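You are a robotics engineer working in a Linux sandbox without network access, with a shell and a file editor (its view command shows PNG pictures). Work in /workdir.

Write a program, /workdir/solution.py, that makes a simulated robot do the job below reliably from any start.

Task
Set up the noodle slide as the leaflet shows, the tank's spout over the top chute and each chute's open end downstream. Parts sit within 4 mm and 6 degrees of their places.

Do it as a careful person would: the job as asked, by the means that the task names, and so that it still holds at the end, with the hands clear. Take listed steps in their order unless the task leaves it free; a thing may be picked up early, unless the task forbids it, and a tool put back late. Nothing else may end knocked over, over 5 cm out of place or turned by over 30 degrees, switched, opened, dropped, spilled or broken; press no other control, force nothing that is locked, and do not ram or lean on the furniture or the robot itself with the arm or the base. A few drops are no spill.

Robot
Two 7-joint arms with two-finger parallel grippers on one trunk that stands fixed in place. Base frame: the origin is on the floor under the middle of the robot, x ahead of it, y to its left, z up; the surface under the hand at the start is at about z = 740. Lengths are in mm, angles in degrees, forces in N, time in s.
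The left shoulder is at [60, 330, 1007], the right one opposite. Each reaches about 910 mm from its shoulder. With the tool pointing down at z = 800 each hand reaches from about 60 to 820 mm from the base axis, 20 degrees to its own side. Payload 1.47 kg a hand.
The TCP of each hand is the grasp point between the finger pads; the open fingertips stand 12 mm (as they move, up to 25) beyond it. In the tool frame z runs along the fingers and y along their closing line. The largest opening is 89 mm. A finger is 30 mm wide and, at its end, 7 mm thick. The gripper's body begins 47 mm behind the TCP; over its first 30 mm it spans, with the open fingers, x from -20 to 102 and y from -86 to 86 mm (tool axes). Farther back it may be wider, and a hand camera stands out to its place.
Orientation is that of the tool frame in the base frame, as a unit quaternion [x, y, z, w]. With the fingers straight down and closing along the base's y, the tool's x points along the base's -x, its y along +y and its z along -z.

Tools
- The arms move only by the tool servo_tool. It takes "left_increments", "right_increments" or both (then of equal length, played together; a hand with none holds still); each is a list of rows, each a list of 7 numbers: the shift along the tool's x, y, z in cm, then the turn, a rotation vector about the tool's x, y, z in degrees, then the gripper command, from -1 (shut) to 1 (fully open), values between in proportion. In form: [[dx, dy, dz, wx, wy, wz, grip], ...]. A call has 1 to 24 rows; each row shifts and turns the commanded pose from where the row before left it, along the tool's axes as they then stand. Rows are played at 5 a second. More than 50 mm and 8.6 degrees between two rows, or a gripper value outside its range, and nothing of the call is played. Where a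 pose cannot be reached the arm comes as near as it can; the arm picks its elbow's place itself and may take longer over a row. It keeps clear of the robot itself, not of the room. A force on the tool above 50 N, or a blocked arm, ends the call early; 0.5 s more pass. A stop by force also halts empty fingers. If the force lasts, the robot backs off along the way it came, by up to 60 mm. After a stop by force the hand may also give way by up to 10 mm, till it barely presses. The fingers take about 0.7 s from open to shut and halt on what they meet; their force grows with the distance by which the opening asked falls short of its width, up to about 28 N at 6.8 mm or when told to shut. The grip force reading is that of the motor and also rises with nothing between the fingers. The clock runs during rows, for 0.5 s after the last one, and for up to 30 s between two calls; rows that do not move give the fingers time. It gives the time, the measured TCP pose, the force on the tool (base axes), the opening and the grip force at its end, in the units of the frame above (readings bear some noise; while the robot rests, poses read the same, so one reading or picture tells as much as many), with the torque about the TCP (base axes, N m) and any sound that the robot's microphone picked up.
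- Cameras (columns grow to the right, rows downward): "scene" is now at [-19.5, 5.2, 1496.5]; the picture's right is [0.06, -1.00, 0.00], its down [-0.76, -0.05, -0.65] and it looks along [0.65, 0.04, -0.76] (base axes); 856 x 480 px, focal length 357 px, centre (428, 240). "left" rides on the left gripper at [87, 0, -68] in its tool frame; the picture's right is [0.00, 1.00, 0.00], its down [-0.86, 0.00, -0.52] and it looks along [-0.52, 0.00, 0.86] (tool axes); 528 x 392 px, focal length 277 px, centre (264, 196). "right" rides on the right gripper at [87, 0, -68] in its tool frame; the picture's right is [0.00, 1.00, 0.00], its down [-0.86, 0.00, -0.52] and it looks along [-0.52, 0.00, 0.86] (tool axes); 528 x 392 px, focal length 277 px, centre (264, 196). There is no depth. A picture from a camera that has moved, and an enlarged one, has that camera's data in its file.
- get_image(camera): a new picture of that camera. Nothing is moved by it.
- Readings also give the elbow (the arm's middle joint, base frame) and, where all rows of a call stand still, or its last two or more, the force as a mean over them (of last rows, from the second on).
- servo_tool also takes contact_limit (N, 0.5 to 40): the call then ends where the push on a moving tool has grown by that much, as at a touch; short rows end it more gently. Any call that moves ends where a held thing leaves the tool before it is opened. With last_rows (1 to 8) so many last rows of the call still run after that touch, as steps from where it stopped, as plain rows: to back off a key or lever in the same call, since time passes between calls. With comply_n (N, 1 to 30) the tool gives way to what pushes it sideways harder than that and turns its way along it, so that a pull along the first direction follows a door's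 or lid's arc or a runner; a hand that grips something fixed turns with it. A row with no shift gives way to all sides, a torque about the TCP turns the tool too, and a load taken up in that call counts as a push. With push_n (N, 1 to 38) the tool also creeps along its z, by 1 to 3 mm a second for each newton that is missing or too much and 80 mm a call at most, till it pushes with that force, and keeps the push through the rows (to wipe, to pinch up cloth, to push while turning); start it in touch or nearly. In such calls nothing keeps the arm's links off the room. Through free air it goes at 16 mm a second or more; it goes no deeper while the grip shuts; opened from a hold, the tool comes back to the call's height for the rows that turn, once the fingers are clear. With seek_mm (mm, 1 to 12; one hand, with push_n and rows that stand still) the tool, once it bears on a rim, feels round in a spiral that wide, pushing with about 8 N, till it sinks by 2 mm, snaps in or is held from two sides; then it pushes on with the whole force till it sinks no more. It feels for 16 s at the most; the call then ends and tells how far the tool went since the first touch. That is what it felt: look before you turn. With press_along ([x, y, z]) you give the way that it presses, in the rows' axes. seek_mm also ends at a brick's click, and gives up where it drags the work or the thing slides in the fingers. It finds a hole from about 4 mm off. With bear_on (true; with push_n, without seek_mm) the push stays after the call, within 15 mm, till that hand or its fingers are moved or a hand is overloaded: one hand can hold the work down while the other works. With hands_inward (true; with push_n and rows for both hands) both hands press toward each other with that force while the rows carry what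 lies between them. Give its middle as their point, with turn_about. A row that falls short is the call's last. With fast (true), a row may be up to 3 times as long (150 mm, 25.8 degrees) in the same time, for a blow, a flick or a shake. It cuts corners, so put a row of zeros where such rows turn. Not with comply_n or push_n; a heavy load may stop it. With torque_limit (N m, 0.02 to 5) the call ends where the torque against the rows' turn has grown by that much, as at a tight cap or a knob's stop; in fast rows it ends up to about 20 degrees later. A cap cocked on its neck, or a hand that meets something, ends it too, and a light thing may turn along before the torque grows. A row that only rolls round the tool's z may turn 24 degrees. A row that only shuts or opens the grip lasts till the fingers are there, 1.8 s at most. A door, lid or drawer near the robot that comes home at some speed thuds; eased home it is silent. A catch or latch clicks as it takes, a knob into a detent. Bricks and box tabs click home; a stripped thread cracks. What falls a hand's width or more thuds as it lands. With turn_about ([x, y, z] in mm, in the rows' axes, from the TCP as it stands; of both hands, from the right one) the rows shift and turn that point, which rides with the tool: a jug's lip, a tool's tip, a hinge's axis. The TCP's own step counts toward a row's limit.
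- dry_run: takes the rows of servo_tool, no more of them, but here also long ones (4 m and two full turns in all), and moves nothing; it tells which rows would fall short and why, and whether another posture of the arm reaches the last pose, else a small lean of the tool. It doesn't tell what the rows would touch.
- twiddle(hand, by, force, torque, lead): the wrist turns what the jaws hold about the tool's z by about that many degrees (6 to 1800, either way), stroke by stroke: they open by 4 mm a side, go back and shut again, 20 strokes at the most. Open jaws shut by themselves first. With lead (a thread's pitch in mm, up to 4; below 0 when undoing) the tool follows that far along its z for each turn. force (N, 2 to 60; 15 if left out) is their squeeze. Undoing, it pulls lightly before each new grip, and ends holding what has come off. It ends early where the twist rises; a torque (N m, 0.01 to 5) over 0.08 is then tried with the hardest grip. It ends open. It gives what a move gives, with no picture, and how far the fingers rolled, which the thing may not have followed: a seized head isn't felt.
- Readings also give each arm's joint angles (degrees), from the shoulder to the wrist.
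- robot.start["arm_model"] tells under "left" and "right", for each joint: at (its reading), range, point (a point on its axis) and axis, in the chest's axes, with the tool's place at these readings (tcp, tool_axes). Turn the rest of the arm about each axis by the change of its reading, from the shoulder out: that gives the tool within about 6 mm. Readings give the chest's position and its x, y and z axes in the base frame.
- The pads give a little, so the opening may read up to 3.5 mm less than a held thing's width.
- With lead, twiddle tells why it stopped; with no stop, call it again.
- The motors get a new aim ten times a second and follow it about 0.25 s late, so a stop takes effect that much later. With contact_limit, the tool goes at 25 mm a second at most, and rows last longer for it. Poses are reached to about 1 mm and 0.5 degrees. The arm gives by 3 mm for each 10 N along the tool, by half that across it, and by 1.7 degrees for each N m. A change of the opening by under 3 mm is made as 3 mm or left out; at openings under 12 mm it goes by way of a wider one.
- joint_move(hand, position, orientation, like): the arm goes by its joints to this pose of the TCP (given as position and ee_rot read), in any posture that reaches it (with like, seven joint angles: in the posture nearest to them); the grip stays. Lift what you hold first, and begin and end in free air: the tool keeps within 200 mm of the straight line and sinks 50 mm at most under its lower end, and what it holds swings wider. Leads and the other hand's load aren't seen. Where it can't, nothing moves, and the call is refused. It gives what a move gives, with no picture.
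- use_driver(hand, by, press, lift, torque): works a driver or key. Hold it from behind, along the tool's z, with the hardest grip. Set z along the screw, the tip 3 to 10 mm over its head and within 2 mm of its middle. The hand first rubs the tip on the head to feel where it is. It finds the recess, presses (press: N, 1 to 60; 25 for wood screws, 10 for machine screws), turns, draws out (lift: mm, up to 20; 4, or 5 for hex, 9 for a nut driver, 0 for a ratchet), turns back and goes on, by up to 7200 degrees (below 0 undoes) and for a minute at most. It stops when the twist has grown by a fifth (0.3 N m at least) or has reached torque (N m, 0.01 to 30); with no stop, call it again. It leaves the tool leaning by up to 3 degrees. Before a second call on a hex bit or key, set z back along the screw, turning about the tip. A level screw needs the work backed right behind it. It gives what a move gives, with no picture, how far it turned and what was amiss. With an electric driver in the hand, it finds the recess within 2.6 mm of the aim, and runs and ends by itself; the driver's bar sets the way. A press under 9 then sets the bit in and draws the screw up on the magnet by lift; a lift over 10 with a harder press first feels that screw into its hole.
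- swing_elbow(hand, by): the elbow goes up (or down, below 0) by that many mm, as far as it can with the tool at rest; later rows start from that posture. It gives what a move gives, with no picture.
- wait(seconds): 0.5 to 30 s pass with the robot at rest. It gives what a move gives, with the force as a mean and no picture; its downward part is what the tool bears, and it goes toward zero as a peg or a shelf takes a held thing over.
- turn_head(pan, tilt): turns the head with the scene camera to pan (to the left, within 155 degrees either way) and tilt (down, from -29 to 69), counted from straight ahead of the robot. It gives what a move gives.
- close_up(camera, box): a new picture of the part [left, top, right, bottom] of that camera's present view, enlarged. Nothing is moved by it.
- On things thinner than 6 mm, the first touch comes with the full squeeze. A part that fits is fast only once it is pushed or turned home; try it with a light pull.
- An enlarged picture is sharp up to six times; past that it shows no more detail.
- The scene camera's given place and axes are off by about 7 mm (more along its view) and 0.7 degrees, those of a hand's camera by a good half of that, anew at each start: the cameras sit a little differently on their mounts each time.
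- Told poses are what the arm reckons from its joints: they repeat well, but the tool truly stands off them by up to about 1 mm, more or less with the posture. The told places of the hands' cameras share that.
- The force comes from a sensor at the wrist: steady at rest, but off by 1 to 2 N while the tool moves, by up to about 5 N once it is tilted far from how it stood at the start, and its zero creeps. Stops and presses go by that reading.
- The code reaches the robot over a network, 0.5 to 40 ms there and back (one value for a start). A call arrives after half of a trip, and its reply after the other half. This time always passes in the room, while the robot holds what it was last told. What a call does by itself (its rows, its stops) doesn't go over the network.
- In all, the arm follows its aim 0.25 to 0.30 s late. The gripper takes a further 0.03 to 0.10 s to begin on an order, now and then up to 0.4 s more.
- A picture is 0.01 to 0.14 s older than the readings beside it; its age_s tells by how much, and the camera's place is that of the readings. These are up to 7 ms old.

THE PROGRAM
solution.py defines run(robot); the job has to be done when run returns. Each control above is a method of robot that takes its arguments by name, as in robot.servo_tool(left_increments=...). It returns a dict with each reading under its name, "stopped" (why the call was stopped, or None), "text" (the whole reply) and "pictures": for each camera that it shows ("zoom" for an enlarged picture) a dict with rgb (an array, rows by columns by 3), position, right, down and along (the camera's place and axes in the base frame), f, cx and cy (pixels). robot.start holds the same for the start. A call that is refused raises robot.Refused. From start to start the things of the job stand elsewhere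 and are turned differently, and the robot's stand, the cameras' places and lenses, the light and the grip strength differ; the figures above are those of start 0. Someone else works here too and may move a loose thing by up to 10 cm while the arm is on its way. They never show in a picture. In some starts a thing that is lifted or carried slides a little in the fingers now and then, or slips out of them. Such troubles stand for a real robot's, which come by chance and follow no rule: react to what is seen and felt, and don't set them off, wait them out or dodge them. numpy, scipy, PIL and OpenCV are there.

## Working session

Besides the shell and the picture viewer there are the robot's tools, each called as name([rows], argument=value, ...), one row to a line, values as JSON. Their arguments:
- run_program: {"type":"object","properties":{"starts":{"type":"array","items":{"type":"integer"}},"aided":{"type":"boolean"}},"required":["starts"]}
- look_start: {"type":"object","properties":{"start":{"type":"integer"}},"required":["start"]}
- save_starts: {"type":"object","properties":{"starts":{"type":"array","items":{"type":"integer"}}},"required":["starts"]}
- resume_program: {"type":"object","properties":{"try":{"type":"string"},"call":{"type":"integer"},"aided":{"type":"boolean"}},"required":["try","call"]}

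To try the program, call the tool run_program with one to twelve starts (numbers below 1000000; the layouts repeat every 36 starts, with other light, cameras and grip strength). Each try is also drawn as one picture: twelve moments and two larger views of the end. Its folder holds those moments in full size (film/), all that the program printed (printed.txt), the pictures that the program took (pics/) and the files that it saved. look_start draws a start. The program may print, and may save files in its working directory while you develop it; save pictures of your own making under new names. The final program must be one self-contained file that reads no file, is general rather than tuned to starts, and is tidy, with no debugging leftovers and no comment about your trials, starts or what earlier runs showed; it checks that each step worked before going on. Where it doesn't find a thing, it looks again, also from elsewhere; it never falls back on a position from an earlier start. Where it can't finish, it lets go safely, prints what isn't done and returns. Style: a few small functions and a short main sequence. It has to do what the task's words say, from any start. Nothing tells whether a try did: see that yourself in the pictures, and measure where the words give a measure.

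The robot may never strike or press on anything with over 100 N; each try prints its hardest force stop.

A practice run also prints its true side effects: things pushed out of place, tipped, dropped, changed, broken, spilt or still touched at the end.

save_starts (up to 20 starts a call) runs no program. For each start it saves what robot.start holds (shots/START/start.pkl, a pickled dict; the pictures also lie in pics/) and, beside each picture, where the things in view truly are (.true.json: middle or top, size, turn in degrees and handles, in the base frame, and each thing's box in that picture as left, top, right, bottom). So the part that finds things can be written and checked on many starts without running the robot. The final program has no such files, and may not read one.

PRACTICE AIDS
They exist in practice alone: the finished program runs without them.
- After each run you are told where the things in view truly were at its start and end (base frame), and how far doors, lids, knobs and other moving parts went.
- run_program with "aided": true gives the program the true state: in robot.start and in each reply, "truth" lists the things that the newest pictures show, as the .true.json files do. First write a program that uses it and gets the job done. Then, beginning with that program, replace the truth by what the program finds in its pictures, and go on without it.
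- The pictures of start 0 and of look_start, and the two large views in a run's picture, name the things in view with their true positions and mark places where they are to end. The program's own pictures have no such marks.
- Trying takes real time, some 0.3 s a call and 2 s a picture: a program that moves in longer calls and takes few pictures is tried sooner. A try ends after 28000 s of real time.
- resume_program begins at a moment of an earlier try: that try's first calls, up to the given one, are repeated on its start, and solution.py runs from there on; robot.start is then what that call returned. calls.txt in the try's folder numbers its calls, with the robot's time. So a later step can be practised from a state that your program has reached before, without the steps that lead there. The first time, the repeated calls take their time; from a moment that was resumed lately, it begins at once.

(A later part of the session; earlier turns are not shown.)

```bash
cd /workdir; ls runs; wc -l dev/p*.py dev/devlog.py; cat dev/p1_shapes.py
```

```text
002_start1
003_start0
004_start0
005_start0
006_start0
007_start10
007_start16
007_start3
007_start4
007_start7
007_start8
008_start0
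008_start1
008_start2
008_start3
008_start4
008_start5
008_start6
008_start7
008_start8
008_start9
009_start0
009_start2
009_start4
009_start9
  335 dev/p1_shapes.py
  223 dev/p2_vision.py
  203 dev/p3_arm.py
  107 dev/p4_plan.py
  177 dev/p5_bench.py
  170 dev/p6_job.py
   61 dev/devlog.py
 1276 total
"""Sets up the bamboo noodle slide as its leaflet shows.

Every thing has a small model: solids, sharp edges and coloured spots. The models are found in
the pictures, kept clear of while moving, and measured in the fingers before they are set down.
Lengths are in mm and angles in degrees; a pose is a 4 x 4 matrix in the base frame.
"""
from dataclasses import dataclass, field
from itertools import chain, pairwise, product

import cv2
import numpy as np
from numpy.linalg import inv, norm
from scipy.spatial.transform import Rotation

TABLE = 740.0


# ---------------------------------------------------------------- poses

def frame(at=(0, 0, 0), yaw=0, pitch=0, roll=0):
    pose = np.eye(4)
    for axis, angle in ((2, yaw), (1, pitch), (0, roll)):
        if angle:
            pose[:3, :3] = pose[:3, :3] @ cv2.Rodrigues(np.eye(3)[axis] * np.radians(angle))[0]
    pose[:3, 3] = at
    return pose


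def nudge(six):
    """The pose made of a shift and a rotation vector."""
    pose = frame(six[:3])
    pose[:3, :3] = cv2.Rodrigues(np.radians(np.asarray(six[3:], float)))[0]
    return pose


def as_six(pose):
    return np.r_[pose[:3, 3], Rotation.from_matrix(pose[:3, :3]).as_rotvec(degrees=True)]


def apply(pose, points):
    return np.asarray(points, float) @ pose[:3, :3].T + pose[:3, 3]


def apply_all(poses, points):
    return np.asarray(points) @ poses[:, :3, :3].transpose(0, 2, 1) + poses[:, None, :3, 3]


def unit(vectors):
    return vectors / (norm(vectors, axis=-1, keepdims=True) + 1e-9)


def raised(pose, by):
    return frame((0, 0, by)) @ pose


def heading(vector):
    return np.degrees(np.arctan2(vector[1], vector[0]))


def wrap(angle):
    return (angle + 180) % 360 - 180


def angle_between(a, b):
    return np.degrees(np.arccos(np.clip(a @ b / norm(a) / norm(b), -1, 1)))


def tilt(pose):
    return angle_between(pose[:3, 2], np.eye(3)[2])


# ---------------------------------------------------------------- solids

@dataclass
class Solid:
    """A box with these half sizes or, if round, a tube: (outer radius, bore radius, half height)."""
    pose: np.ndarray
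    half: tuple
    round: bool = False

    def skin(self):
        """Points all over the surface."""
        a, b, h = self.half
        steps = [np.linspace(-s, s, 2 + int(s / 7)) for s in (a, b, h)]
        if self.round:
            around = np.linspace(0, 2 * np.pi, 8 + int(a / 3), endpoint=False)
            rings = [(a, z) for z in steps[2]] + [(r, -h) for r in np.arange(b, a, 15)]
            return apply(self.pose, [(r * np.cos(t), r * np.sin(t), z) for r, z in rings for t in around])
        grid = np.array(list(product(*steps)))
        return apply(self.pose, grid[(abs(grid) > np.array(self.half) - 0.01).any(1)])


def tube(radius, low, high, bore=0):
    return Solid(frame((0, 0, (low + high) / 2)), (radius, bore, (high - low) / 2), True)


def box(length, width, low, high, x=0, base=np.eye(4)):
    return Solid(base @ frame((x, 0, (low + high) / 2)), (length / 2, width / 2, (high - low) / 2))


class Room:
    """The solids of some things, for asking what is near and what is hidden."""

    def __init__(self, things):
        placed = [(thing.pose @ s.pose, s) for thing in things for s in thing.kind.solids]
        self.into = np.array([inv(pose) for pose, _ in placed], np.float32).reshape(-1, 4, 4)
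        self.half = np.array([s.half for _, s in placed], np.float32).reshape(-1, 1, 3)
        self.round = np.array([s.round for _, s in placed], bool).reshape(-1, 1)

    def local(self, points):
        points = np.asarray(points, np.float32).reshape(-1, 3)
        return points @ self.into[:, :3, :3].transpose(0, 2, 1) + self.into[:, None, :3, 3]

    def distance(self, points, table=True):
        """From each point to the nearest solid or the table; below zero inside."""
        p, half = self.local(points), self.half
        rho = np.hypot(p[..., 0], p[..., 1])
        x = np.where(self.round, rho, abs(p[..., 0])) - half[..., 0]
        y = np.where(self.round, np.where(half[..., 1] > 0, half[..., 1] - rho, -99), abs(p[..., 1]) - half[..., 1])
        z = abs(p[..., 2]) - half[..., 2]
        outside = np.sqrt(sum(np.maximum(d, 0) ** 2 for d in (x, y, z)))
        nearest = (outside + np.minimum(np.maximum(np.maximum(x, y), z), 0)).min(0, initial=999)
        return np.minimum(nearest, np.asarray(points)[..., 2].ravel() - TABLE) if table else nearest

    def hides(self, points, eye):
        """Which points a solid hides from the eye."""
        p = self.local(points).astype(float)
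        way = self.local(eye) - p + 1e-6
        way /= norm(way, axis=2, keepdims=True)
        ends = np.sort([(s * (self.half - 0.7) - p) / way for s in (-1, 1)], axis=0)

        def through_circle(radius):
            a, b = (way[..., :2] ** 2).sum(2) + 1e-12, (way[..., :2] * p[..., :2]).sum(2)
            root = np.sqrt(np.maximum(b * b - a * ((p[..., :2] ** 2).sum(2) - radius ** 2), 0))
            return np.array([(-b - root) / a, (-b + root) / a])

        side = np.where(self.round, through_circle(self.half[..., 0] - 0.7),
                        [ends[0, ..., :2].max(2), ends[1, ..., :2].min(2)])
        enter = np.maximum(np.maximum(side[0], ends[0, ..., 2]), 0)
        leave = np.minimum(np.minimum(side[1], ends[1, ..., 2]), norm(np.asarray(points) - eye, axis=1))
        bore = through_circle(self.half[..., 1] * self.round)
        hollow = np.maximum(np.minimum(leave, bore[1]) - np.maximum(enter, bore[0]), 0)
        return (leave - enter - hollow > 1.5).any(0)


# ---------------------------------------------------------------- what the things look like

# A colour's ranges of log(red / green), log(blue / green) and brightness.
COLOURS = {
    "green": ((-0.7, -0.15), (-1.5, -0.4), (15, 140)),
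    "white": ((-0.08, 0.06), (-0.24, 0.06), (135, 255)),
    "wood": ((0.06, 0.32), (-0.42, -0.1), (90, 245)),
    "yellow": ((0.02, 0.26), (-1.4, -0.42), (55, 230)),
    "red": ((0.6, 2.5), (-1.0, 0.1), (20, 170)),
    "blue": ((-1.5, -0.05), (0.22, 1.8), (3, 110)),
    "dark": ((-0.3, 0.6), (-1.1, 0.1), (0, 34)),
}
# Mixes of red, green and blue that are higher on the inner side of an edge.
BRIGHT, CREAM = np.array([0.33, 0.33, 0.33]), np.array([0.2, 0.1, 0.7])
GREEN, RED, YELLOW = np.array([-0.8, 1.4, -0.6]), np.array([1.0, -1.0, 0]), np.array([0.3, 0.7, -1.0])
STRAW, WARM = np.array([0.2, 1.0, -0.7]), np.array([1.0, 0, -0.7])


def circle(radius, z, mix, inward=(-1, 0), at=(0, 0), n=24):
    """Edge rows (point, tangent, way to the inner side, mix); inward is (radial, axial)."""
    angle = (np.arange(n) + 0.5) * 2 * np.pi / n
    out, up = np.c_[np.cos(angle), np.sin(angle), np.zeros(n)], np.eye(3)[2]
    return np.c_[(*at, z) + radius * out, np.cross(up, out), inward[0] * out + inward[1] * up, np.tile(mix, (n, 1))]


def line(start, end, inward, mix, n=12):
    along = np.subtract(end, start, dtype=float)
    points = start + along * (np.arange(n)[:, None] + 0.5) / n
    return np.c_[points, np.tile([*along / norm(along), *inward, *mix], (n, 1))]


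def rectangle(length, width, z, mix, n=12):
    a, b = length / 2, width / 2
    return [edge for s in (-1, 1) for edge in (line((-a, s * b, z), (a, s * b, z), (0, -s, 0), mix, n),
                                               line((s * a, -b, z), (s * a, b, z), (-s, 0, 0), mix, n))]


def spots(colour, points, normals=(0, 0, 1)):
    """Spot rows (point, normal, colour's number)."""
    points = np.array(points, float)
    return np.c_[points, np.broadcast_to(normals, points.shape), np.full(len(points), list(COLOURS).index(colour))]


def ring(colour, radius, z, at=(0, 0), n=8):
    return spots(colour, circle(radius, z, BRIGHT, at=at, n=n)[:, :3])


def belt(colour, radius, heights, n=10):
    rows = np.vstack([circle(radius, z, BRIGHT, n=n) for z in heights])
    return spots(colour, rows[:, :3], -rows[:, 6:9])


def moved(rows, pose, vectors):
    """Rows whose point and following vectors are carried by a pose."""
    rows = np.vstack(rows)
    rows[:, :3] = apply(pose, rows[:, :3])
    for i in range(3, 3 + 3 * vectors, 3):
        rows[:, i:i + 3] = rows[:, i:i + 3] @ pose[:3, :3].T
    return rows


@dataclass(eq=False)
class Kind:
    """A thing's model; its origin is the middle of its foot."""
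    name: str
    solids: list
    spots: list
    edges: list  # seen from above
    side_edges: list = field(default_factory=list)
    flank: tuple = None  # a round wall: lower radius, upper radius, height, mix
    period: float = 0  # the turn after which it looks the same; 0 if round

    def __post_init__(self):
        self.spots, self.edges = np.vstack(self.spots), np.vstack(self.edges)
        self.skin = np.vstack([solid.skin() for solid in self.solids])
        self.height = self.skin[:, 2].max()
        self.radius = norm(self.skin[:, :2], axis=1).max()

    def outline(self, eye):
        """All edges, with the round wall's two sides as this eye sees them."""
        edges = [self.edges, *self.side_edges]
        if self.flank and np.hypot(*eye[:2]) > self.flank[1] + 10:
            low, high, height, mix = self.flank
            for sign in (-1, 1):
                out = frame(yaw=heading(eye) + sign * np.degrees(np.arccos(high / np.hypot(*eye[:2]))))[:3, 0]
                edges.append(line(low * out, high * out + (0, 0, height), -out, mix, 8 + int(height / 12)))
        return np.vstack(edges)


def post_kind(name, length, band):
    marks = [ring("white", 8, length), belt(band, 12, [length - 12.5], 24),
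             belt("green", 12, np.r_[length - 5, length - 21, np.linspace(30, length - 32, 4)])]
    sides = [circle(12, z, GREEN, (0, way)) for z, way in ((0, 1), (length - 16, -1), (length - 9, 1))]
    return Kind(name, [tube(12, 0, length), tube(5, length, length + 8.5)], marks,
                [circle(12, length, CREAM)], sides, (12, 12, length, GREEN))


def chute_kind(name, length, foot):
    """The open end is toward +x; the trough's rim falls by four degrees that way."""
    rim, end = frame((0, 0, 44.6), pitch=4), length / 2
    edges = [line((-end + 2, -16, 0), (-end + 2, 16, 0), (1, 0, 0), BRIGHT, 8),
             line((-end + 6.2, -15, 0), (-end + 6.2, 15, 0), (-1, 0, 0), BRIGHT, 8),
             line((end, -12, 0), (end, 12, 0), (-1, 0, 0), CREAM, 6)]
    edges[2][:, 2] = -np.sqrt(18 ** 2 - edges[2][:, 1] ** 2)
    for s in (-1, 1):
        edges += [line((-end, s * 22, 0), (end, s * 22, 0), (0, -s, 0), CREAM, 20),
                  line((end, s * 19, 0), (end, s * 21, 0), (-1, 0, 0), CREAM, 2),
                  line((-end, s * 19, 0), (-end, s * 21, 0), (1, 0, 0), CREAM, 2)]
    inner = [line((-end + 10, s * 18, 0), (end, s * 18, 0), (0, s, 0), BRIGHT, 12) for s in (-1, 1)]
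    marks = [spots("white", list(product(np.linspace(-end + 4, end - 22, 7), (-19.5, 19.5), [0])))]
    solids = [box(length, 44, -12, 0, base=rim), box(length, 30, -21, -12, base=rim)]
    return Kind(name, solids + [box(24, 36, 0, 25, x) for x in (-foot, foot)], [moved(marks, rim, 1)],
                [moved(edges, rim, 3)], [moved(inner, rim, 3)], period=360)


def tank_kind():
    """The spout is toward +x."""
    spout = frame((24, 0, 28), pitch=96)
    sides = [circle(26, 0, GREEN, (0, 1)), circle(22, 70, CREAM, (1, 0)),
             *[line((34, s * 4.5, 27), (60, s * 4.5, 24.2), (0, -s, 0), YELLOW) for s in (-1, 1)]]
    marks = spots("yellow", [(x, 0, 34 - 0.1 * x) for x in range(34, 60, 3)])
    return Kind("tank", [tube(26, 0, 70), Solid(spout @ frame((0, 0, 18)), (4.5, 0, 18), True)],
                [ring("white", 24, 70), belt("green", 26, (8, 35, 60)), marks], [circle(26, 70, CREAM)], sides,
                (26, 26, 70, GREEN), 360)


HOLES = [("black", -150, 62), ("red", -60, 62), ("red", 80, 62), ("yellow", 135, 53), ("yellow", 135, -17),
         ("white", 110, -62), ("white", -30, -62)]
BOARD_TOP = 24.0


def board_kind():
    mixes = {"black": -BRIGHT, "red": RED, "yellow": YELLOW, "white": CREAM}
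    marks = [spots("wood", list(product(np.linspace(-178, 178, 5), (-102, 98), [BOARD_TOP])))]
    marks += [ring(c.replace("black", "dark"), 15, BOARD_TOP, at, 4) for c, *at in HOLES]
    edges = rectangle(380, 220, BOARD_TOP, BRIGHT, 20) + [circle(17.5, BOARD_TOP, mixes[c], at=at) for c, *at in HOLES]
    bores = [circle(12.6, BOARD_TOP, BRIGHT, (1, 0), at) for c, *at in HOLES if c in ("yellow", "white")]
    return Kind("board", [box(380, 220, 0, BOARD_TOP)], marks, edges, bores, period=360)


def leaflet_kind():
    """It leans back, toward +x, on its stand."""
    sheet = frame((76, 0, 134), pitch=-60)
    margin = [(x, y, 0) for x, y in product(np.linspace(-146, 146, 5), np.linspace(-206, 206, 6))
              if abs(x) > 140 or abs(y) > 200]
    return Kind("leaflet", [box(304, 422, -15, 0, base=sheet), box(110, 422, 0, 60, 110)],
                [moved([spots("white", margin)], sheet, 1)], [moved(rectangle(304, 422, 0, CREAM, 20), sheet, 3)], period=360)


BOARD, LEAFLET, TANK = board_kind(), leaflet_kind(), tank_kind()
RACK = Kind("rack", [box(200, 100, 0, 28)], [spots("white", list(product(np.linspace(-94, 94, 5), (-45, 0, 45), [28])))],
            rectangle(200, 100, 28, CREAM), period=180)
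TIN = Kind("tin", [tube(58, 0, 140)], [ring("wood", 45, 140), belt("blue", 58, (20, 100))], [circle(58, 140, BRIGHT, n=36)])
PAIL = Kind("pail", [tube(50, 0, 45, 44.7), tube(45, 0, 5)], [ring("white", 47.4, 45, n=16)],
            [circle(50, 45, CREAM, n=36), circle(44.7, 45, CREAM, (1, 0), n=36)])
STRAINER = Kind("strainer", [tube(55, 24, 40, 38), tube(42, 8, 24, 36), tube(30, 0, 8)], [ring("yellow", 47, 40, n=16)],
                [circle(55, 40, STRAW, n=48), circle(39.5, 40, STRAW, (1, 0), n=16)])
CUP = Kind("cup", [tube(27.5, 25, 50, 25), tube(24.5, 0, 25)], [ring("blue", 26.5, 50), belt("blue", 26, (22, 38))],
           [circle(25.2, 50, WARM, n=36)])
LID = Kind("lid", [tube(27, 6, 11.6), tube(21, 0, 6), tube(8, 11.6, 28)],
           [ring("wood", 22, 11.6, n=12), belt("dark", 8, [17])], [circle(27, 11.6, BRIGHT, n=36)],
           [circle(8, 11.6, -BRIGHT, n=16)])
POSTS = {"white": post_kind("short post", 79, "white"), "yellow": post_kind("medium post", 123, "yellow"),
         "red": post_kind("long post", 167, "red"), "black": post_kind("longest post", 209, "dark")}
LONG_CHUTE, SHORT_CHUTE = chute_kind("long chute", 250, 70), chute_kind("short chute", 160, 35)


@dataclass(eq=False)
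class Thing:
    kind: Kind
    pose: np.ndarray
    support: float = 0.0  # the share of its edges in sight that were found
    in_sight: int = 0  # how many of its edges were in sight
    colours: list = field(default_factory=list)

    @property
    def middle(self):
        return apply(self.pose, (0, 0, self.kind.height / 2))

    @property
    def likeness(self):
        """From 0 to 1; how well what was in sight fits."""
        return self.support * min(np.mean(self.colours or [1]) / 0.6, 1)

    @property
    def certainty(self):
        """From 0 to 1; high only if the edges and all colours were seen."""
        unseen = len(set(self.kind.spots[:, 6])) - len(self.colours)
        colours = np.minimum(np.array(self.colours) / 0.7, 1)
        return self.support * min(self.in_sight / 24, 1) * colours.prod() * 0.4 ** unseen
```

```bash
cd /workdir; cat dev/p2_vision.py
```

```text
# ---------------------------------------------------------------- pictures

class View:
    """One picture, its camera's pose and the spheres of the robot that may stand in its way."""

    def __init__(self, picture, camera, balls=np.zeros((0, 4))):
        self.camera, self.balls = camera, balls
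        self.focal, self.centre = picture["f"], np.array([picture["cx"], picture["cy"]]) - 0.5
        self.told = frame(picture["position"])
        self.told[:3, :3] = Rotation.from_matrix(np.c_[picture["right"], picture["down"], picture["along"]]).as_matrix()
        rgb = picture["rgb"].astype(np.float32)
        self.rgb = cv2.GaussianBlur(rgb * camera.gains ** (1 - (rgb / 255) ** 2), (0, 0), 0.8)
        self.shift = np.eye(4)
        self.size = np.array(self.rgb.shape[1::-1])
        self.likeness = colour_likeness(self.rgb)

    @property
    def pose(self):
        return self.shift @ self.told @ self.camera.error

    def project(self, points, pose=None):
        pose = self.pose if pose is None else pose
        local = (points - pose[:3, 3].astype(points.dtype)) @ pose[:3, :3].astype(points.dtype)
        return local[..., :2] * (self.focal / np.maximum(local[..., 2:], 1)) + self.centre.astype(points.dtype)

    def pixels(self, points):
        """The row and column of each point, and whether it lies in the picture."""
        uv = self.project(points)
        inside = (uv[..., 0] > 3) & (uv[..., 1] > 3) & (uv[..., 0] < self.size[0] - 4) & (uv[..., 1] < self.size[1] - 4)
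        uv = ((uv + 0.5) * inside[..., None]).astype(np.int32)
        return uv[..., 1], uv[..., 0], inside

    def shows(self, points, room):
        """Which points lie in the picture with neither a thing nor the robot before them."""
        eye, shown = self.pose[:3, 3], self.pixels(points)[2]
        if shown.any():
            points, balls = points[shown], self.balls[norm(self.balls[:, :3] - eye, axis=1) > self.balls[:, 3] + 15]
            to_ball = balls[:, None, :3] - points
            along = (to_ball * unit(eye - points)).sum(2)
            behind_robot = ((along > 0) & ((to_ball ** 2).sum(2) - along ** 2 < balls[:, 3:] ** 2)).any(0)
            shown[shown] = ~behind_robot & ~room.hides(points, eye)
        return shown


@dataclass(eq=False)
class Camera:
    name: str
    gains: np.ndarray = field(default_factory=lambda: np.ones(3, np.float32))
    error: np.ndarray = field(default_factory=lambda: np.eye(4))

    def balance(self, picture):
        """Sets the colour gains so that the table is grey."""
        view = View(picture, self)
        table = np.array(list(product(range(350, 900, 10), range(-600, 700, 10), [TABLE])))
        rows, columns, inside = view.pixels(table)
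        colours = view.rgb[rows[inside], columns[inside]] + 1
        grey = colours[(colours.max(1) < 1.5 * colours.min(1)) & (colours.mean(1) > 25) & (colours.mean(1) < 140)]
        if len(grey) > 100:
            self.gains = self.gains / np.median(grey / grey.mean(1, keepdims=True), axis=0)


def colour_likeness(rgb):
    """For each of the COLOURS, how well each pixel fits it, from 0 to 1."""
    logs = np.log(rgb + 4)
    features = logs[..., 0] - logs[..., 1], logs[..., 2] - logs[..., 1], np.log(rgb.mean(2) + 4)
    maps = []
    for red, blue, light in COLOURS.values():
        ranges = red, blue, np.log(np.add(light, 4)).tolist()
        miss = sum(np.maximum(np.maximum(low - f, f - high), 0) / slack
                   for f, (low, high), slack in zip(features, ranges, (0.12, 0.2, 0.5)))
        maps.append(np.maximum(1 - miss, 0))
    return np.array(maps)


# ---------------------------------------------------------------- finding things

def grid(half_x, half_y, step, at=(0, 0, 0)):
    xs, ys = (np.arange(-(half // step), half // step + 1) * step for half in (half_x, half_y))
    return np.array(list(product(xs, ys, [0])), np.float32) + np.float32(at)


def thinned(rows, count):
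    return rows[np.linspace(0, len(rows) - 1, min(count, len(rows))).astype(int)].astype(np.float32)


def colour_score(view, marks, shifts):
    """For each shift of the spots, the share of those facing the camera that have their colour."""
    rows, columns, inside = view.pixels(marks[:, :3] + shifts[:, None])
    seen = inside & (unit(view.pose[:3, 3] - shifts) @ marks[:, 3:6].T > 0.2)
    hits = view.likeness[marks[:, 6].astype(int), rows, columns] * seen
    return hits.sum(1) / np.maximum(seen.sum(1), len(marks) / 4)


def edge_score(view, edges, shifts, gap):
    """For each shift of the edges, how much their two sides differ as they should."""
    (r0, c0, seen), (r1, c1, also) = (view.pixels(edges[:, :3] + s * edges[:, 6:9] + shifts[:, None]) for s in (gap, -gap))
    step = ((view.rgb[r0, c0] - view.rgb[r1, c1]) * edges[:, 9:]).sum(2)
    return (np.clip(step / 30, -0.5, 1) * (seen & also)).sum(1) / np.maximum((seen & also).sum(1), len(edges) * 0.6)


def guesses(view, kind, turns, shifts, count, gap=5):
    """The poses, each one of the turns at one of the shifts, that fit the picture best; no two alike."""
    span = 1 + int(min(2 * kind.radius, 60) * view.focal / (view.pose[2, 3] - TABLE))
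    coloured = cv2.dilate(view.likeness[int(kind.spots[0, 6])], np.ones((span, span)))
    rows, columns, inside = view.pixels(shifts + np.float32(apply(turns[0], (0, 0, kind.spots[0, 2]))))
    shifts, found = shifts[inside & (coloured[rows, columns] > 0.5)], [np.zeros((0, 5))]
    for number, turn in enumerate(turns if len(shifts) else []):
        marks, edges = moved([kind.spots], turn, 1), moved([kind.edges], turn, 3)
        colours = colour_score(view, thinned(marks, 6 if len(shifts) * len(turns) > 50000 else 40), shifts)
        near = shifts[colours > 0.45]
        scores = colours[colours > 0.45] / 2 + edge_score(view, thinned(edges, 16 if gap > 4 else 70), near, gap)
        found.append(np.c_[scores, near, np.full(len(near), number)][scores > 0.55])
    found, ways, chosen = np.vstack(found), np.array([turn[:3, :3] for turn in turns]), []
    while len(found) and len(chosen) < count:
        best = found[found[:, 0].argmax()]
        chosen.append(frame(best[1:4]) @ turns[int(best[4])])
        turned = abs(ways - chosen[-1][:3, :3]).max((1, 2))[found[:, 4].astype(int)] > 0.7
        found = found[turned | (norm(found[:, 1:4] - best[1:4], axis=1) > max(20, kind.radius / 3))]
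    return chosen


@dataclass
class Match:
    """The edges of a model that one picture shows, and where it shows them."""
    view: View
    edges: np.ndarray
    found: np.ndarray = None
    at: np.ndarray = None
    normals: np.ndarray = None
    scale: np.ndarray = None

    def search(self, pose, camera_pose, reach):
        """Looks across each edge, as far as reach (mm), for the steepest step of its colour mix."""
        view, points = self.view, apply(pose, self.edges[:, :3])
        uv = view.project(points, camera_pose)
        along, inward = (view.project(points + self.edges[:, i:i + 3] @ pose[:3, :3].T, camera_pose) - uv for i in (3, 6))
        normals = along[:, ::-1] * (-1, 1) / (norm(along, axis=1, keepdims=True) + 1e-9)
        self.normals = normals * np.sign((normals * inward).sum(1, keepdims=True))
        self.scale = view.focal / norm(points - camera_pose[:3, 3], axis=1)
        span = max(reach * np.median(self.scale), 2)
        offsets = np.arange(-span - 1.5, span + 1.6, 0.5)
        track = (uv[:, None] + offsets[:, None] * self.normals[:, None]).astype(np.float32)
        colours = cv2.remap(view.rgb, track[..., 0], track[..., 1], cv2.INTER_LINEAR, borderMode=cv2.BORDER_REPLICATE)
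        profile = (colours * self.edges[:, None, 9:]).sum(2)
        slope = profile[:, 4:] - profile[:, :-4]
        before, here, after = slope[:, :-2], slope[:, 1:-1], slope[:, 2:]
        peaks = np.sqrt(np.maximum(here, 0)) * (here >= before) * (here > after) * np.exp(-(offsets[3:-3] / span) ** 2)
        k = np.arange(len(uv)), peaks.argmax(1)
        fine = 0.25 * (before[k] - after[k]) / np.minimum(before[k] - 2 * here[k] + after[k], -1e-6)
        self.found = (peaks[k] > 0) & (here[k] > 6)
        self.at = uv + (offsets[3:-3][k[1]] + np.clip(fine, -0.5, 0.5))[:, None] * self.normals

    def misses(self, pose, camera_pose):
        """In pixels."""
        return ((self.view.project(apply(pose, self.edges[:, :3]), camera_pose) - self.at) * self.normals).sum(1)


def matches_for(views, thing, others):
    room, matches = Room([thing, *others]), []
    for view in views:
        edges = thing.kind.outline(apply(inv(thing.pose), view.pose[:3, 3]))
        edges = edges[view.shows(apply(thing.pose, edges[:, :3]), room)]
        if len(edges) >= 6:
            matches.append(Match(view, edges))
    return matches


def solve(matches, place, freedom, reaches):
    """Fits numbers x, each free by about its freedom; place(x, view) gives the thing's and the camera's pose.

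    Returns x and the share of the edges that lie where they then should."""
    freedom = np.r_[freedom, 0.4]
    x, free = np.zeros(len(freedom)), np.flatnonzero(freedom)

    def misses(y):
        glare = [y[-1] * np.sign(m.edges[:, 9:].sum(1).round(1)) for m in matches]
        return np.concatenate([m.misses(*place(y, m.view)) - g for m, g in zip(matches, glare)])

    for reach in reaches:
        for match in matches:
            match.search(*place(x, match.view), reach)
        found, scale = (np.concatenate([getattr(m, name) for m in matches]) for name in ("found", "scale"))
        miss = misses(x)
        slopes = np.array([(misses(x + 0.01 * np.eye(len(x))[i]) - miss) / 0.01 for i in free]).T
        noise, step = np.hypot(0.6, 0.2 * scale), np.zeros(len(free))
        for _ in range(4):
            weight = found / noise ** 2 / (1 + ((miss + slopes @ step) / np.maximum(reach * scale / 3, noise)) ** 2) ** 2
            step = -np.linalg.solve(slopes.T @ (slopes * weight[:, None]) + np.diag(freedom[free] ** -2.0),
                                    slopes.T @ (weight * miss) + x[free] / freedom[free] ** 2)
        x[free] += step
    return x[:-1], np.mean(found & (abs(misses(x)) < 0.6 + 0.6 * scale))


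def refit(views, thing, others, freedom, reaches=(10, 6, 3, 2, 1.2), axes=None):
    """The thing fitted to its edges, with how well the pictures bear it out.

    It may shift along and turn about the given axes: by default the base's, through its middle."""
    axes = frame(thing.middle) if axes is None else axes
    matches, local = matches_for(views, thing, others), inv(axes) @ thing.pose
    if not matches:
        return Thing(thing.kind, thing.pose)

    def place(x, view):
        return axes @ nudge(x[:6]) @ local, frame(x[6:9] * (view.camera is not views[0].camera)) @ view.pose

    cameras_differ = 0.7 * (views[0].camera is not views[-1].camera)
    x, support = solve(matches, place, (*freedom, *[cameras_differ] * 3), reaches)
    fitted = Thing(thing.kind, axes @ nudge(x[:6]) @ local, support, sum(len(m.edges) for m in matches))
    fitted.colours = colours_seen(views, fitted, others)
    return fitted


def colours_seen(views, thing, others):
    """For each of the thing's colours that is in sight, how well its spots have it."""
    marks, room, seen = moved([thing.kind.spots], thing.pose, 1), Room([thing, *others]), {}
    for view in views:
        rows, columns, _ = view.pixels(marks[:, :3])
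        facing = (marks[:, 3:6] * unit(view.pose[:3, 3] - marks[:, :3])).sum(1) > 0.25
        for i in np.flatnonzero(view.shows(marks[:, :3], room) & facing):
            seen.setdefault(marks[i, 6], []).append(view.likeness[int(marks[i, 6]), rows[i], columns[i]])
    return [np.mean(values) for values in seen.values() if len(values) > 2]
```

```bash
cd /workdir; cat dev/p3_arm.py dev/p4_plan.py
```

```text
# ---------------------------------------------------------------- the arms

UPPER_ARM, FOREARM, WRIST_BACK, WRIST_ASIDE, WIDEST = 297.7, 351.2, 247.0, 76.0, 89.0


class Trouble(Exception):
    """A step did not go as planned."""


def tool(at, yaw=0, pitch=0, roll=0):
    """Fingers down and the camera toward yaw; pitch swings the fingers toward the camera's side."""
    return frame(at, yaw, -pitch, 180 + roll)


def fingertip(opening):
    """How far the fingers reach beyond the TCP."""
    return np.sqrt(55 ** 2 - (opening / 2 - 9) ** 2) - 29.9


def hand_balls(opening, tip):
    """Spheres (x, y, z, radius) that make up the hand, in the tool's frame."""
    finger = [(x, 3.5, -3.5, 3.5) for x in (-12.5, -6, 0, 6, 12.5)]
    finger += [(x, 6.5, z, 6.5) for x, z in product((-9.5, 0, 9.5), (-14, -24, -34))]
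    finger += [(x, y, z, 12) for x in (-6, 6) for y, z in ((12, -46), (20, -60), (29, -74))]
    finger = np.add(finger, (0, opening / 2, tip, 0))
    body = [(0, y, -67, 20) for y in (-32, -16, 0, 16, 32)] + [(0, y, z, 38) for y in (-14, 14) for z in (-100, -130)]
    body += [(0, 0, z, 48) for z in (-170, -205, -240)] + [(90, 0, -78, 26), (68, 0, -115, 20), (48, 0, -148, 22)]
    return np.vstack([finger, finger * (1, -1, 1, 1), body])


class Arm:
    def __init__(self, robot, side):
        self.robot, self.side, self.reply = robot, side, robot.start
        self.sign = 1 if side == "left" else -1
        self.shoulder = np.array([60.0, 330 * self.sign, 1007])
        self.rest = tool((230, 680 * self.sign, 1150), 64 * self.sign)
        self.camera = Camera(side)
        self.camera.balance(robot.start["pictures"][side])
        self.error = np.eye(4)  # from where the arm tells it is to where it is
        self.grip = 1.0

    def reading(self, name):
        return np.array(self.reply[f"{self.side}_{name}"])

    @property
    def pose(self):
        told = frame(self.reading("position"))
        told[:3, :3] = Rotation.from_quat(self.reading("ee_rot")).as_matrix()
        return self.error @ told

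    @property
    def opening(self):
        return float(self.reading("gripper_width"))

    def wrist(self, poses):
        """Where the wrist stands from the shoulder, and the hand's twist from its middle position."""
        x, z = poses[..., :3, 0], poses[..., :3, 2]
        back = poses[..., :3, 3] - WRIST_BACK * z - self.shoulder
        out = unit(back * (1, 1, 0))
        aside = unit(out - z * (out * z).sum(-1, keepdims=True))
        twist = np.arctan2((np.cross(aside, x) * z).sum(-1), (aside * x).sum(-1))
        return back - WRIST_ASIDE * aside, np.degrees(twist)

    def elbow(self, wrist):
        """Where the raised elbow stands from the shoulder."""
        span = np.clip(norm(wrist, axis=-1, keepdims=True), 60, 648)
        along = (span ** 2 + UPPER_ARM ** 2 - FOREARM ** 2) / (2 * span)
        way = unit(wrist)
        return way * along + unit((0, 0, 1) - way * way[..., 2:]) * np.sqrt(UPPER_ARM ** 2 - along ** 2)

    def strain(self, poses):
        """How awkward each pose is; endless if it is out of reach."""
        wrist, twist = self.wrist(poses)
        span, out = norm(wrist, axis=-1), unit(wrist * (1, 1, 0))
        across = -self.sign * np.degrees(np.arctan2(wrist[..., 1], wrist[..., 0]))
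        sideways = abs(np.cross(out, poses[..., :3, 2])[..., 2])
        cost = (0.05 * abs(twist) + 0.4 * np.maximum(abs(twist) - 100, 0) + 15 * sideways + 0.5 * np.maximum(across - 40, 0)
                + 0.3 * np.maximum(span - 600, 0) + 0.3 * np.maximum(200 - span, 0))
        return np.where((span < 642) & (span > 140) & (wrist[..., 0] > 0) & (abs(twist) < 140) & (across < 65), cost, np.inf)

    def balls(self, poses, opening, tip=None):
        """The spheres of the hand and the forearm at each pose."""
        hand = hand_balls(opening, fingertip(opening) if tip is None else tip)
        wrist = self.wrist(poses)[0][:, None]
        forearm = self.shoulder + wrist + (self.elbow(wrist) - wrist) * np.linspace(0, 1, 6)[:, None]
        centres = np.concatenate([apply_all(poses, hand[:, :3]), forearm], axis=1)
        return np.dstack([centres, np.tile(np.r_[hand[:, 3], [58] * 6], (len(poses), 1))])

    def shadow(self):
        """The spheres of the whole arm as it stands."""
        joints = [self.shoulder + self.wrist(self.pose)[0], self.reading("elbow"), self.shoulder]
        links = [(*point, 70) for a, b in pairwise(joints) for point in np.linspace(a, b, 6)]
        return np.vstack([self.balls(self.pose[None], self.opening)[0], links])

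    def clearance(self, poses, room, opening, tip=None):
        balls = self.balls(poses, opening, tip)
        return (room.distance(balls[..., :3]).reshape(balls.shape[:2]) - balls[..., 3]).min(1)

    def polar(self, pose):
        """Bearing, distance and height from the shoulder, then yaw from that bearing, pitch and roll."""
        x, y, z = pose[:3, 3] - self.shoulder
        yaw, pitch, roll = Rotation.from_matrix(pose[:3, :3]).as_euler("ZYX", degrees=True)
        return np.array([heading((x, y)), np.hypot(x, y), z, wrap(yaw - heading((x, y))), -pitch, wrap(roll - 180)])

    def within_reach(self, pose):
        """The pose, drawn in or pushed out as far as the arm needs."""
        out = unit((pose[:3, 3] - self.shoulder) * (1, 1, 0))
        for _ in range(4):
            span = norm(self.wrist(pose)[0])
            pose = frame(out * (np.clip(span, 140, 643) - span)) @ pose
        return pose

    def sweep(self, start, end):
        """Poses that swing round the shoulder from start to end."""
        a, b = self.polar(start), self.polar(end)
        change = abs(b - a)
        steps = max(norm(change[:3] * (max(a[1], b[1]) / 57, 1, 1)) / 40, norm([b[0] + b[3] - a[0] - a[3], *change[4:]]) / 7.5)
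        path = []
        for bearing, distance, height, yaw, pitch, roll in np.linspace(a, b, 2 + int(steps))[1:]:
            at = self.shoulder + apply(frame(yaw=bearing), (distance, 0, height))
            path.append(self.within_reach(tool(at, bearing + yaw, pitch, roll)))
        return path

    def route(self, end, room, load=None, margin=35):
        """The lowest way up, across and down that keeps clear; load is points in the tool's frame."""
        start = self.pose
        for height in np.arange(max(start[2, 3], end[2, 3]), 1300, 20):
            corners = [start, raised(start, height - start[2, 3]), raised(end, height - end[2, 3]), end]
            legs = [self.sweep(a, b) for a, b in pairwise(corners)]
            across = np.array([legs[0][-1], *legs[1]])
            gap = self.clearance(across, room, self.opening).min()
            if load is not None:
                gap = min(gap, room.distance(apply_all(across, load)).min())
            if gap > margin:
                return legs
        raise Trouble("there is no free way")

    def follow(self, path, step=48.0, **options):
        """Goes straight from pose to pose; tells whether nothing stopped it."""
        rows = []
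        for a, b in pairwise([self.pose, *path]):
            change = as_six(inv(a) @ b)
            count = 1 + int(max(norm(change[:3]) / step, norm(change[3:]) / 8.4))
            for here, there in pairwise(nudge(change * i / count) for i in range(count + 1)):
                rows.append([*(as_six(inv(here) @ there) / (10, 10, 10, 1, 1, 1)).tolist(), self.grip])
        for i in range(0, len(rows), 24):
            self.reply = self.robot.servo_tool(**{f"{self.side}_increments": rows[i:i + 24]}, **options)
            if self.reply["stopped"]:
                return False
        return True

    def move(self, path, **options):
        if not self.follow(path, **options):
            raise Trouble(self.reply["stopped"])
        if norm(self.pose[:3, 3] - path[-1][:3, 3]) > 8:
            raise Trouble(f"the {self.side} arm fell short")

    def travel(self, end, room, load=None, margin=35):
        for leg in self.route(end, room, load, margin):
            if norm(as_six(inv(self.pose) @ leg[-1])) > 2:
                self.move(leg)

    def settle(self, pose):
        """Takes out what error is left after a move."""
        for _ in range(3):
            if norm(as_six(inv(self.pose) @ pose) * (1, 1, 0.5, 3, 3, 3)) < 0.4:
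                break
            self.move([pose, pose], step=12)

    def open_to(self, opening):
        self.grip = float(np.clip(2 * opening / WIDEST - 1, -1, 1))
        self.reply = self.robot.servo_tool(**{f"{self.side}_increments": [[0, 0, 0, 0, 0, 0, self.grip]]})

    def unfold(self):
        """Goes from any posture to the rest, with the elbow up and every joint near its middle."""
        if self.pose[2, 3] < 1140:
            self.follow([raised(self.pose, 1180 - self.pose[2, 3])])
        self.reply = self.robot.joint_move(hand=self.side, position=self.rest[:3, 3].tolist(),
                                           orientation=Rotation.from_matrix(self.rest[:3, :3]).as_quat().tolist(),
                                           like=[-64, -15, 0, 102, 0, 93, 0])

    def park(self, room):
        self.travel(self.rest, room)
        if abs(self.reading("joint angles")[2]) > 20:
            self.unfold()

    def look(self):
        self.reply = self.robot.wait(seconds=0.5)
        picture = self.robot.get_image(camera=self.side)["pictures"][self.side]
        view = View(picture, self.camera, self.balls(self.pose[None], self.opening)[0])
        view.shift = self.error
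        return view

    def look_at(self, point, room, yaw=0, pitch=25):
        """Takes a picture of the point from well above all things; yaw counts from the way there."""
        pose = tool(point, heading(point - self.shoulder) + yaw, pitch) @ frame((130, 0, -290))
        pose = self.within_reach(raised(pose, max(1040 - pose[2, 3], 0)))
        while self.clearance(pose[None], room, self.opening)[0] < 40:
            pose = self.within_reach(raised(pose, 20))
        self.travel(pose, room)
        return self.look()


# ---------------------------------------------------------------- the leaflet

@dataclass(eq=False)
class Place:
    """Where a part belongs in the board's frame, how far it sinks into its seat, and what it rests on."""
    kind: Kind
    pose: np.ndarray
    sink: float
    on: tuple = ()


def leaflet_steps():
    """The places in the leaflet's order; within a step the order is free."""
    foot = BOARD_TOP - 18
    black, *red, yellow_a, yellow_b, white_a, white_b = (Place(POSTS[c], frame((x, y, foot)), 18) for c, x, y in HOLES)

    def on_posts(kind, posts, yaw):
        shoulder = np.mean([post.pose[:3, 3] for post in posts], axis=0) + (0, 0, posts[0].kind.height - 8.5)
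        return Place(kind, frame(shoulder, yaw), 8.5, posts)

    pail = Place(PAIL, frame((-118, -48, BOARD_TOP)), 5)
    strainer = Place(STRAINER, raised(pail.pose, 21), 24, (pail,))
    cups = [Place(CUP, frame((x, 2, BOARD_TOP)), 5) for x in (-18, 56)]
    tank = on_posts(TANK, (black,), 0)
    return [[pail], [strainer], cups, [white_a, white_b, black, yellow_a, yellow_b, *red],
            [on_posts(LONG_CHUTE, (white_a, white_b), 180)], [on_posts(SHORT_CHUTE, (yellow_a, yellow_b), -90)],
            [on_posts(LONG_CHUTE, tuple(red), 0)], [tank], [Place(LID, raised(tank.pose, 64), 6, (tank,))]]


STEPS = leaflet_steps()
PLACES = [place for step in STEPS for place in step]


# ---------------------------------------------------------------- ways to hold the parts

HOVER = 70.0


@dataclass
class Grip:
    """How wide a part is between the pads, how far they open for it, and tool poses in its frame."""
    width: float
    opening: float
    holds: np.ndarray
    costs: np.ndarray


def grip_at(point, width, opening, depth, turns=(0,), rolls=(0,)):
    """The fingers reach past the point by depth or, where there is no room for that, only just."""
    holds, costs = [], []
    for turn, pitch, roll, shallow in product(turns, (0, 12, 25, 38, 55, 70, -15, -30, -45), rolls, (False, True)):
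        back = (10 * np.sign(pitch), 0, 6) if shallow else (0, 0, depth)
        holds.append(frame(yaw=turn) @ tool(point, 0, pitch, roll) @ frame(np.add(back, (0, 0, -fingertip(width)))))
        costs.append(0.3 * abs(pitch) + 1.5 * max(abs(pitch) - 30, 0) + 3 * abs(roll) + 40 * shallow)
    return Grip(width, opening, np.array(holds), np.array(costs))


GRIPS = {PAIL: grip_at((0, 47.4, 36), 7, 32, 12), STRAINER: grip_at((0, 46, 33), 19, 42, 11),
         CUP: grip_at((0, 0, 44), 55, 76, 16), LID: grip_at((0, 0, 22), 16, 40, 7.5),
         TANK: grip_at((0, 0, 56), 52, 72, 18, range(0, 360, 15)),
         **{kind: grip_at((0, 0, 42), 44, 64, 19, (0, 180), (0, -8, 8)) for kind in (LONG_CHUTE, SHORT_CHUTE)},
         **{kind: grip_at((0, 0, kind.height - 25), 24, 42, 18) for kind in POSTS.values()}}


def ways(arm, thing, others, failures):
    """For each hold on the thing, the best tool pose that can be come down to, and its cost."""
    grip = GRIPS[thing.kind]
    spins = np.array([frame(yaw=yaw) for yaw in range(0, 1 if thing.kind.period else 360, 15)])
    poses = (thing.pose @ spins @ grip.holds[:, None]).reshape(-1, 4, 4)
    costs = np.maximum(arm.strain(poses), arm.strain(raised(poses, HOVER))) + np.repeat(grip.costs, len(spins)) / 2
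    for failed in failures:
        costs += 30 * (abs(poses - failed)[:, :3, :3].max((1, 2)) < 0.3) * (norm(thing.middle - failed[:3, 3]) < 130)
    best = np.argsort(costs)
    tried = best[np.isfinite(costs[best]) & (poses[best, 2, 2] < -0.3)]
    near = [other for other in others if norm(other.middle - thing.middle) < other.kind.radius + 450]
    gaps = np.full((2, len(poses)), -1.0)
    for gap, room in zip(gaps, (Room([thing]), Room(near))):
        gap[tried] = 99
        for lift in (0, 15, 32, 50, HOVER):
            gap[tried] = np.minimum(gap[tried], arm.clearance(raised(poses[tried], lift), room, grip.opening, fingertip(grip.width)))
            tried = tried[gap[tried] > 1]
    costs += 2 * np.maximum(12 - gaps[1], 0) + 10 * np.maximum(5 - gaps[1], 0) + np.where(gaps.min(0) > 1, 0, np.inf)
    best = costs.reshape(-1, len(spins)).argmin(1) + len(spins) * np.arange(len(grip.holds))
    return poses[best], costs[best]


@dataclass
class Move:
    """An arm takes a thing at one tool pose and leaves it at another."""
    cost: float
    arm: Arm
    thing: Thing
    take: np.ndarray
    leave: np.ndarray
    sink: float


def join(thing, takes, leaves, sink):
    """The cheapest move made of each arm's ways to take the thing and to leave it."""
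    moves = []
    for arm in takes:
        costs = takes[arm][1] + leaves[arm][1]
        best = costs.argmin()
        moves.append(Move(costs[best], arm, thing, takes[arm][0][best], leaves[arm][0][best], sink))
    return min(moves, key=lambda move: move.cost)
```

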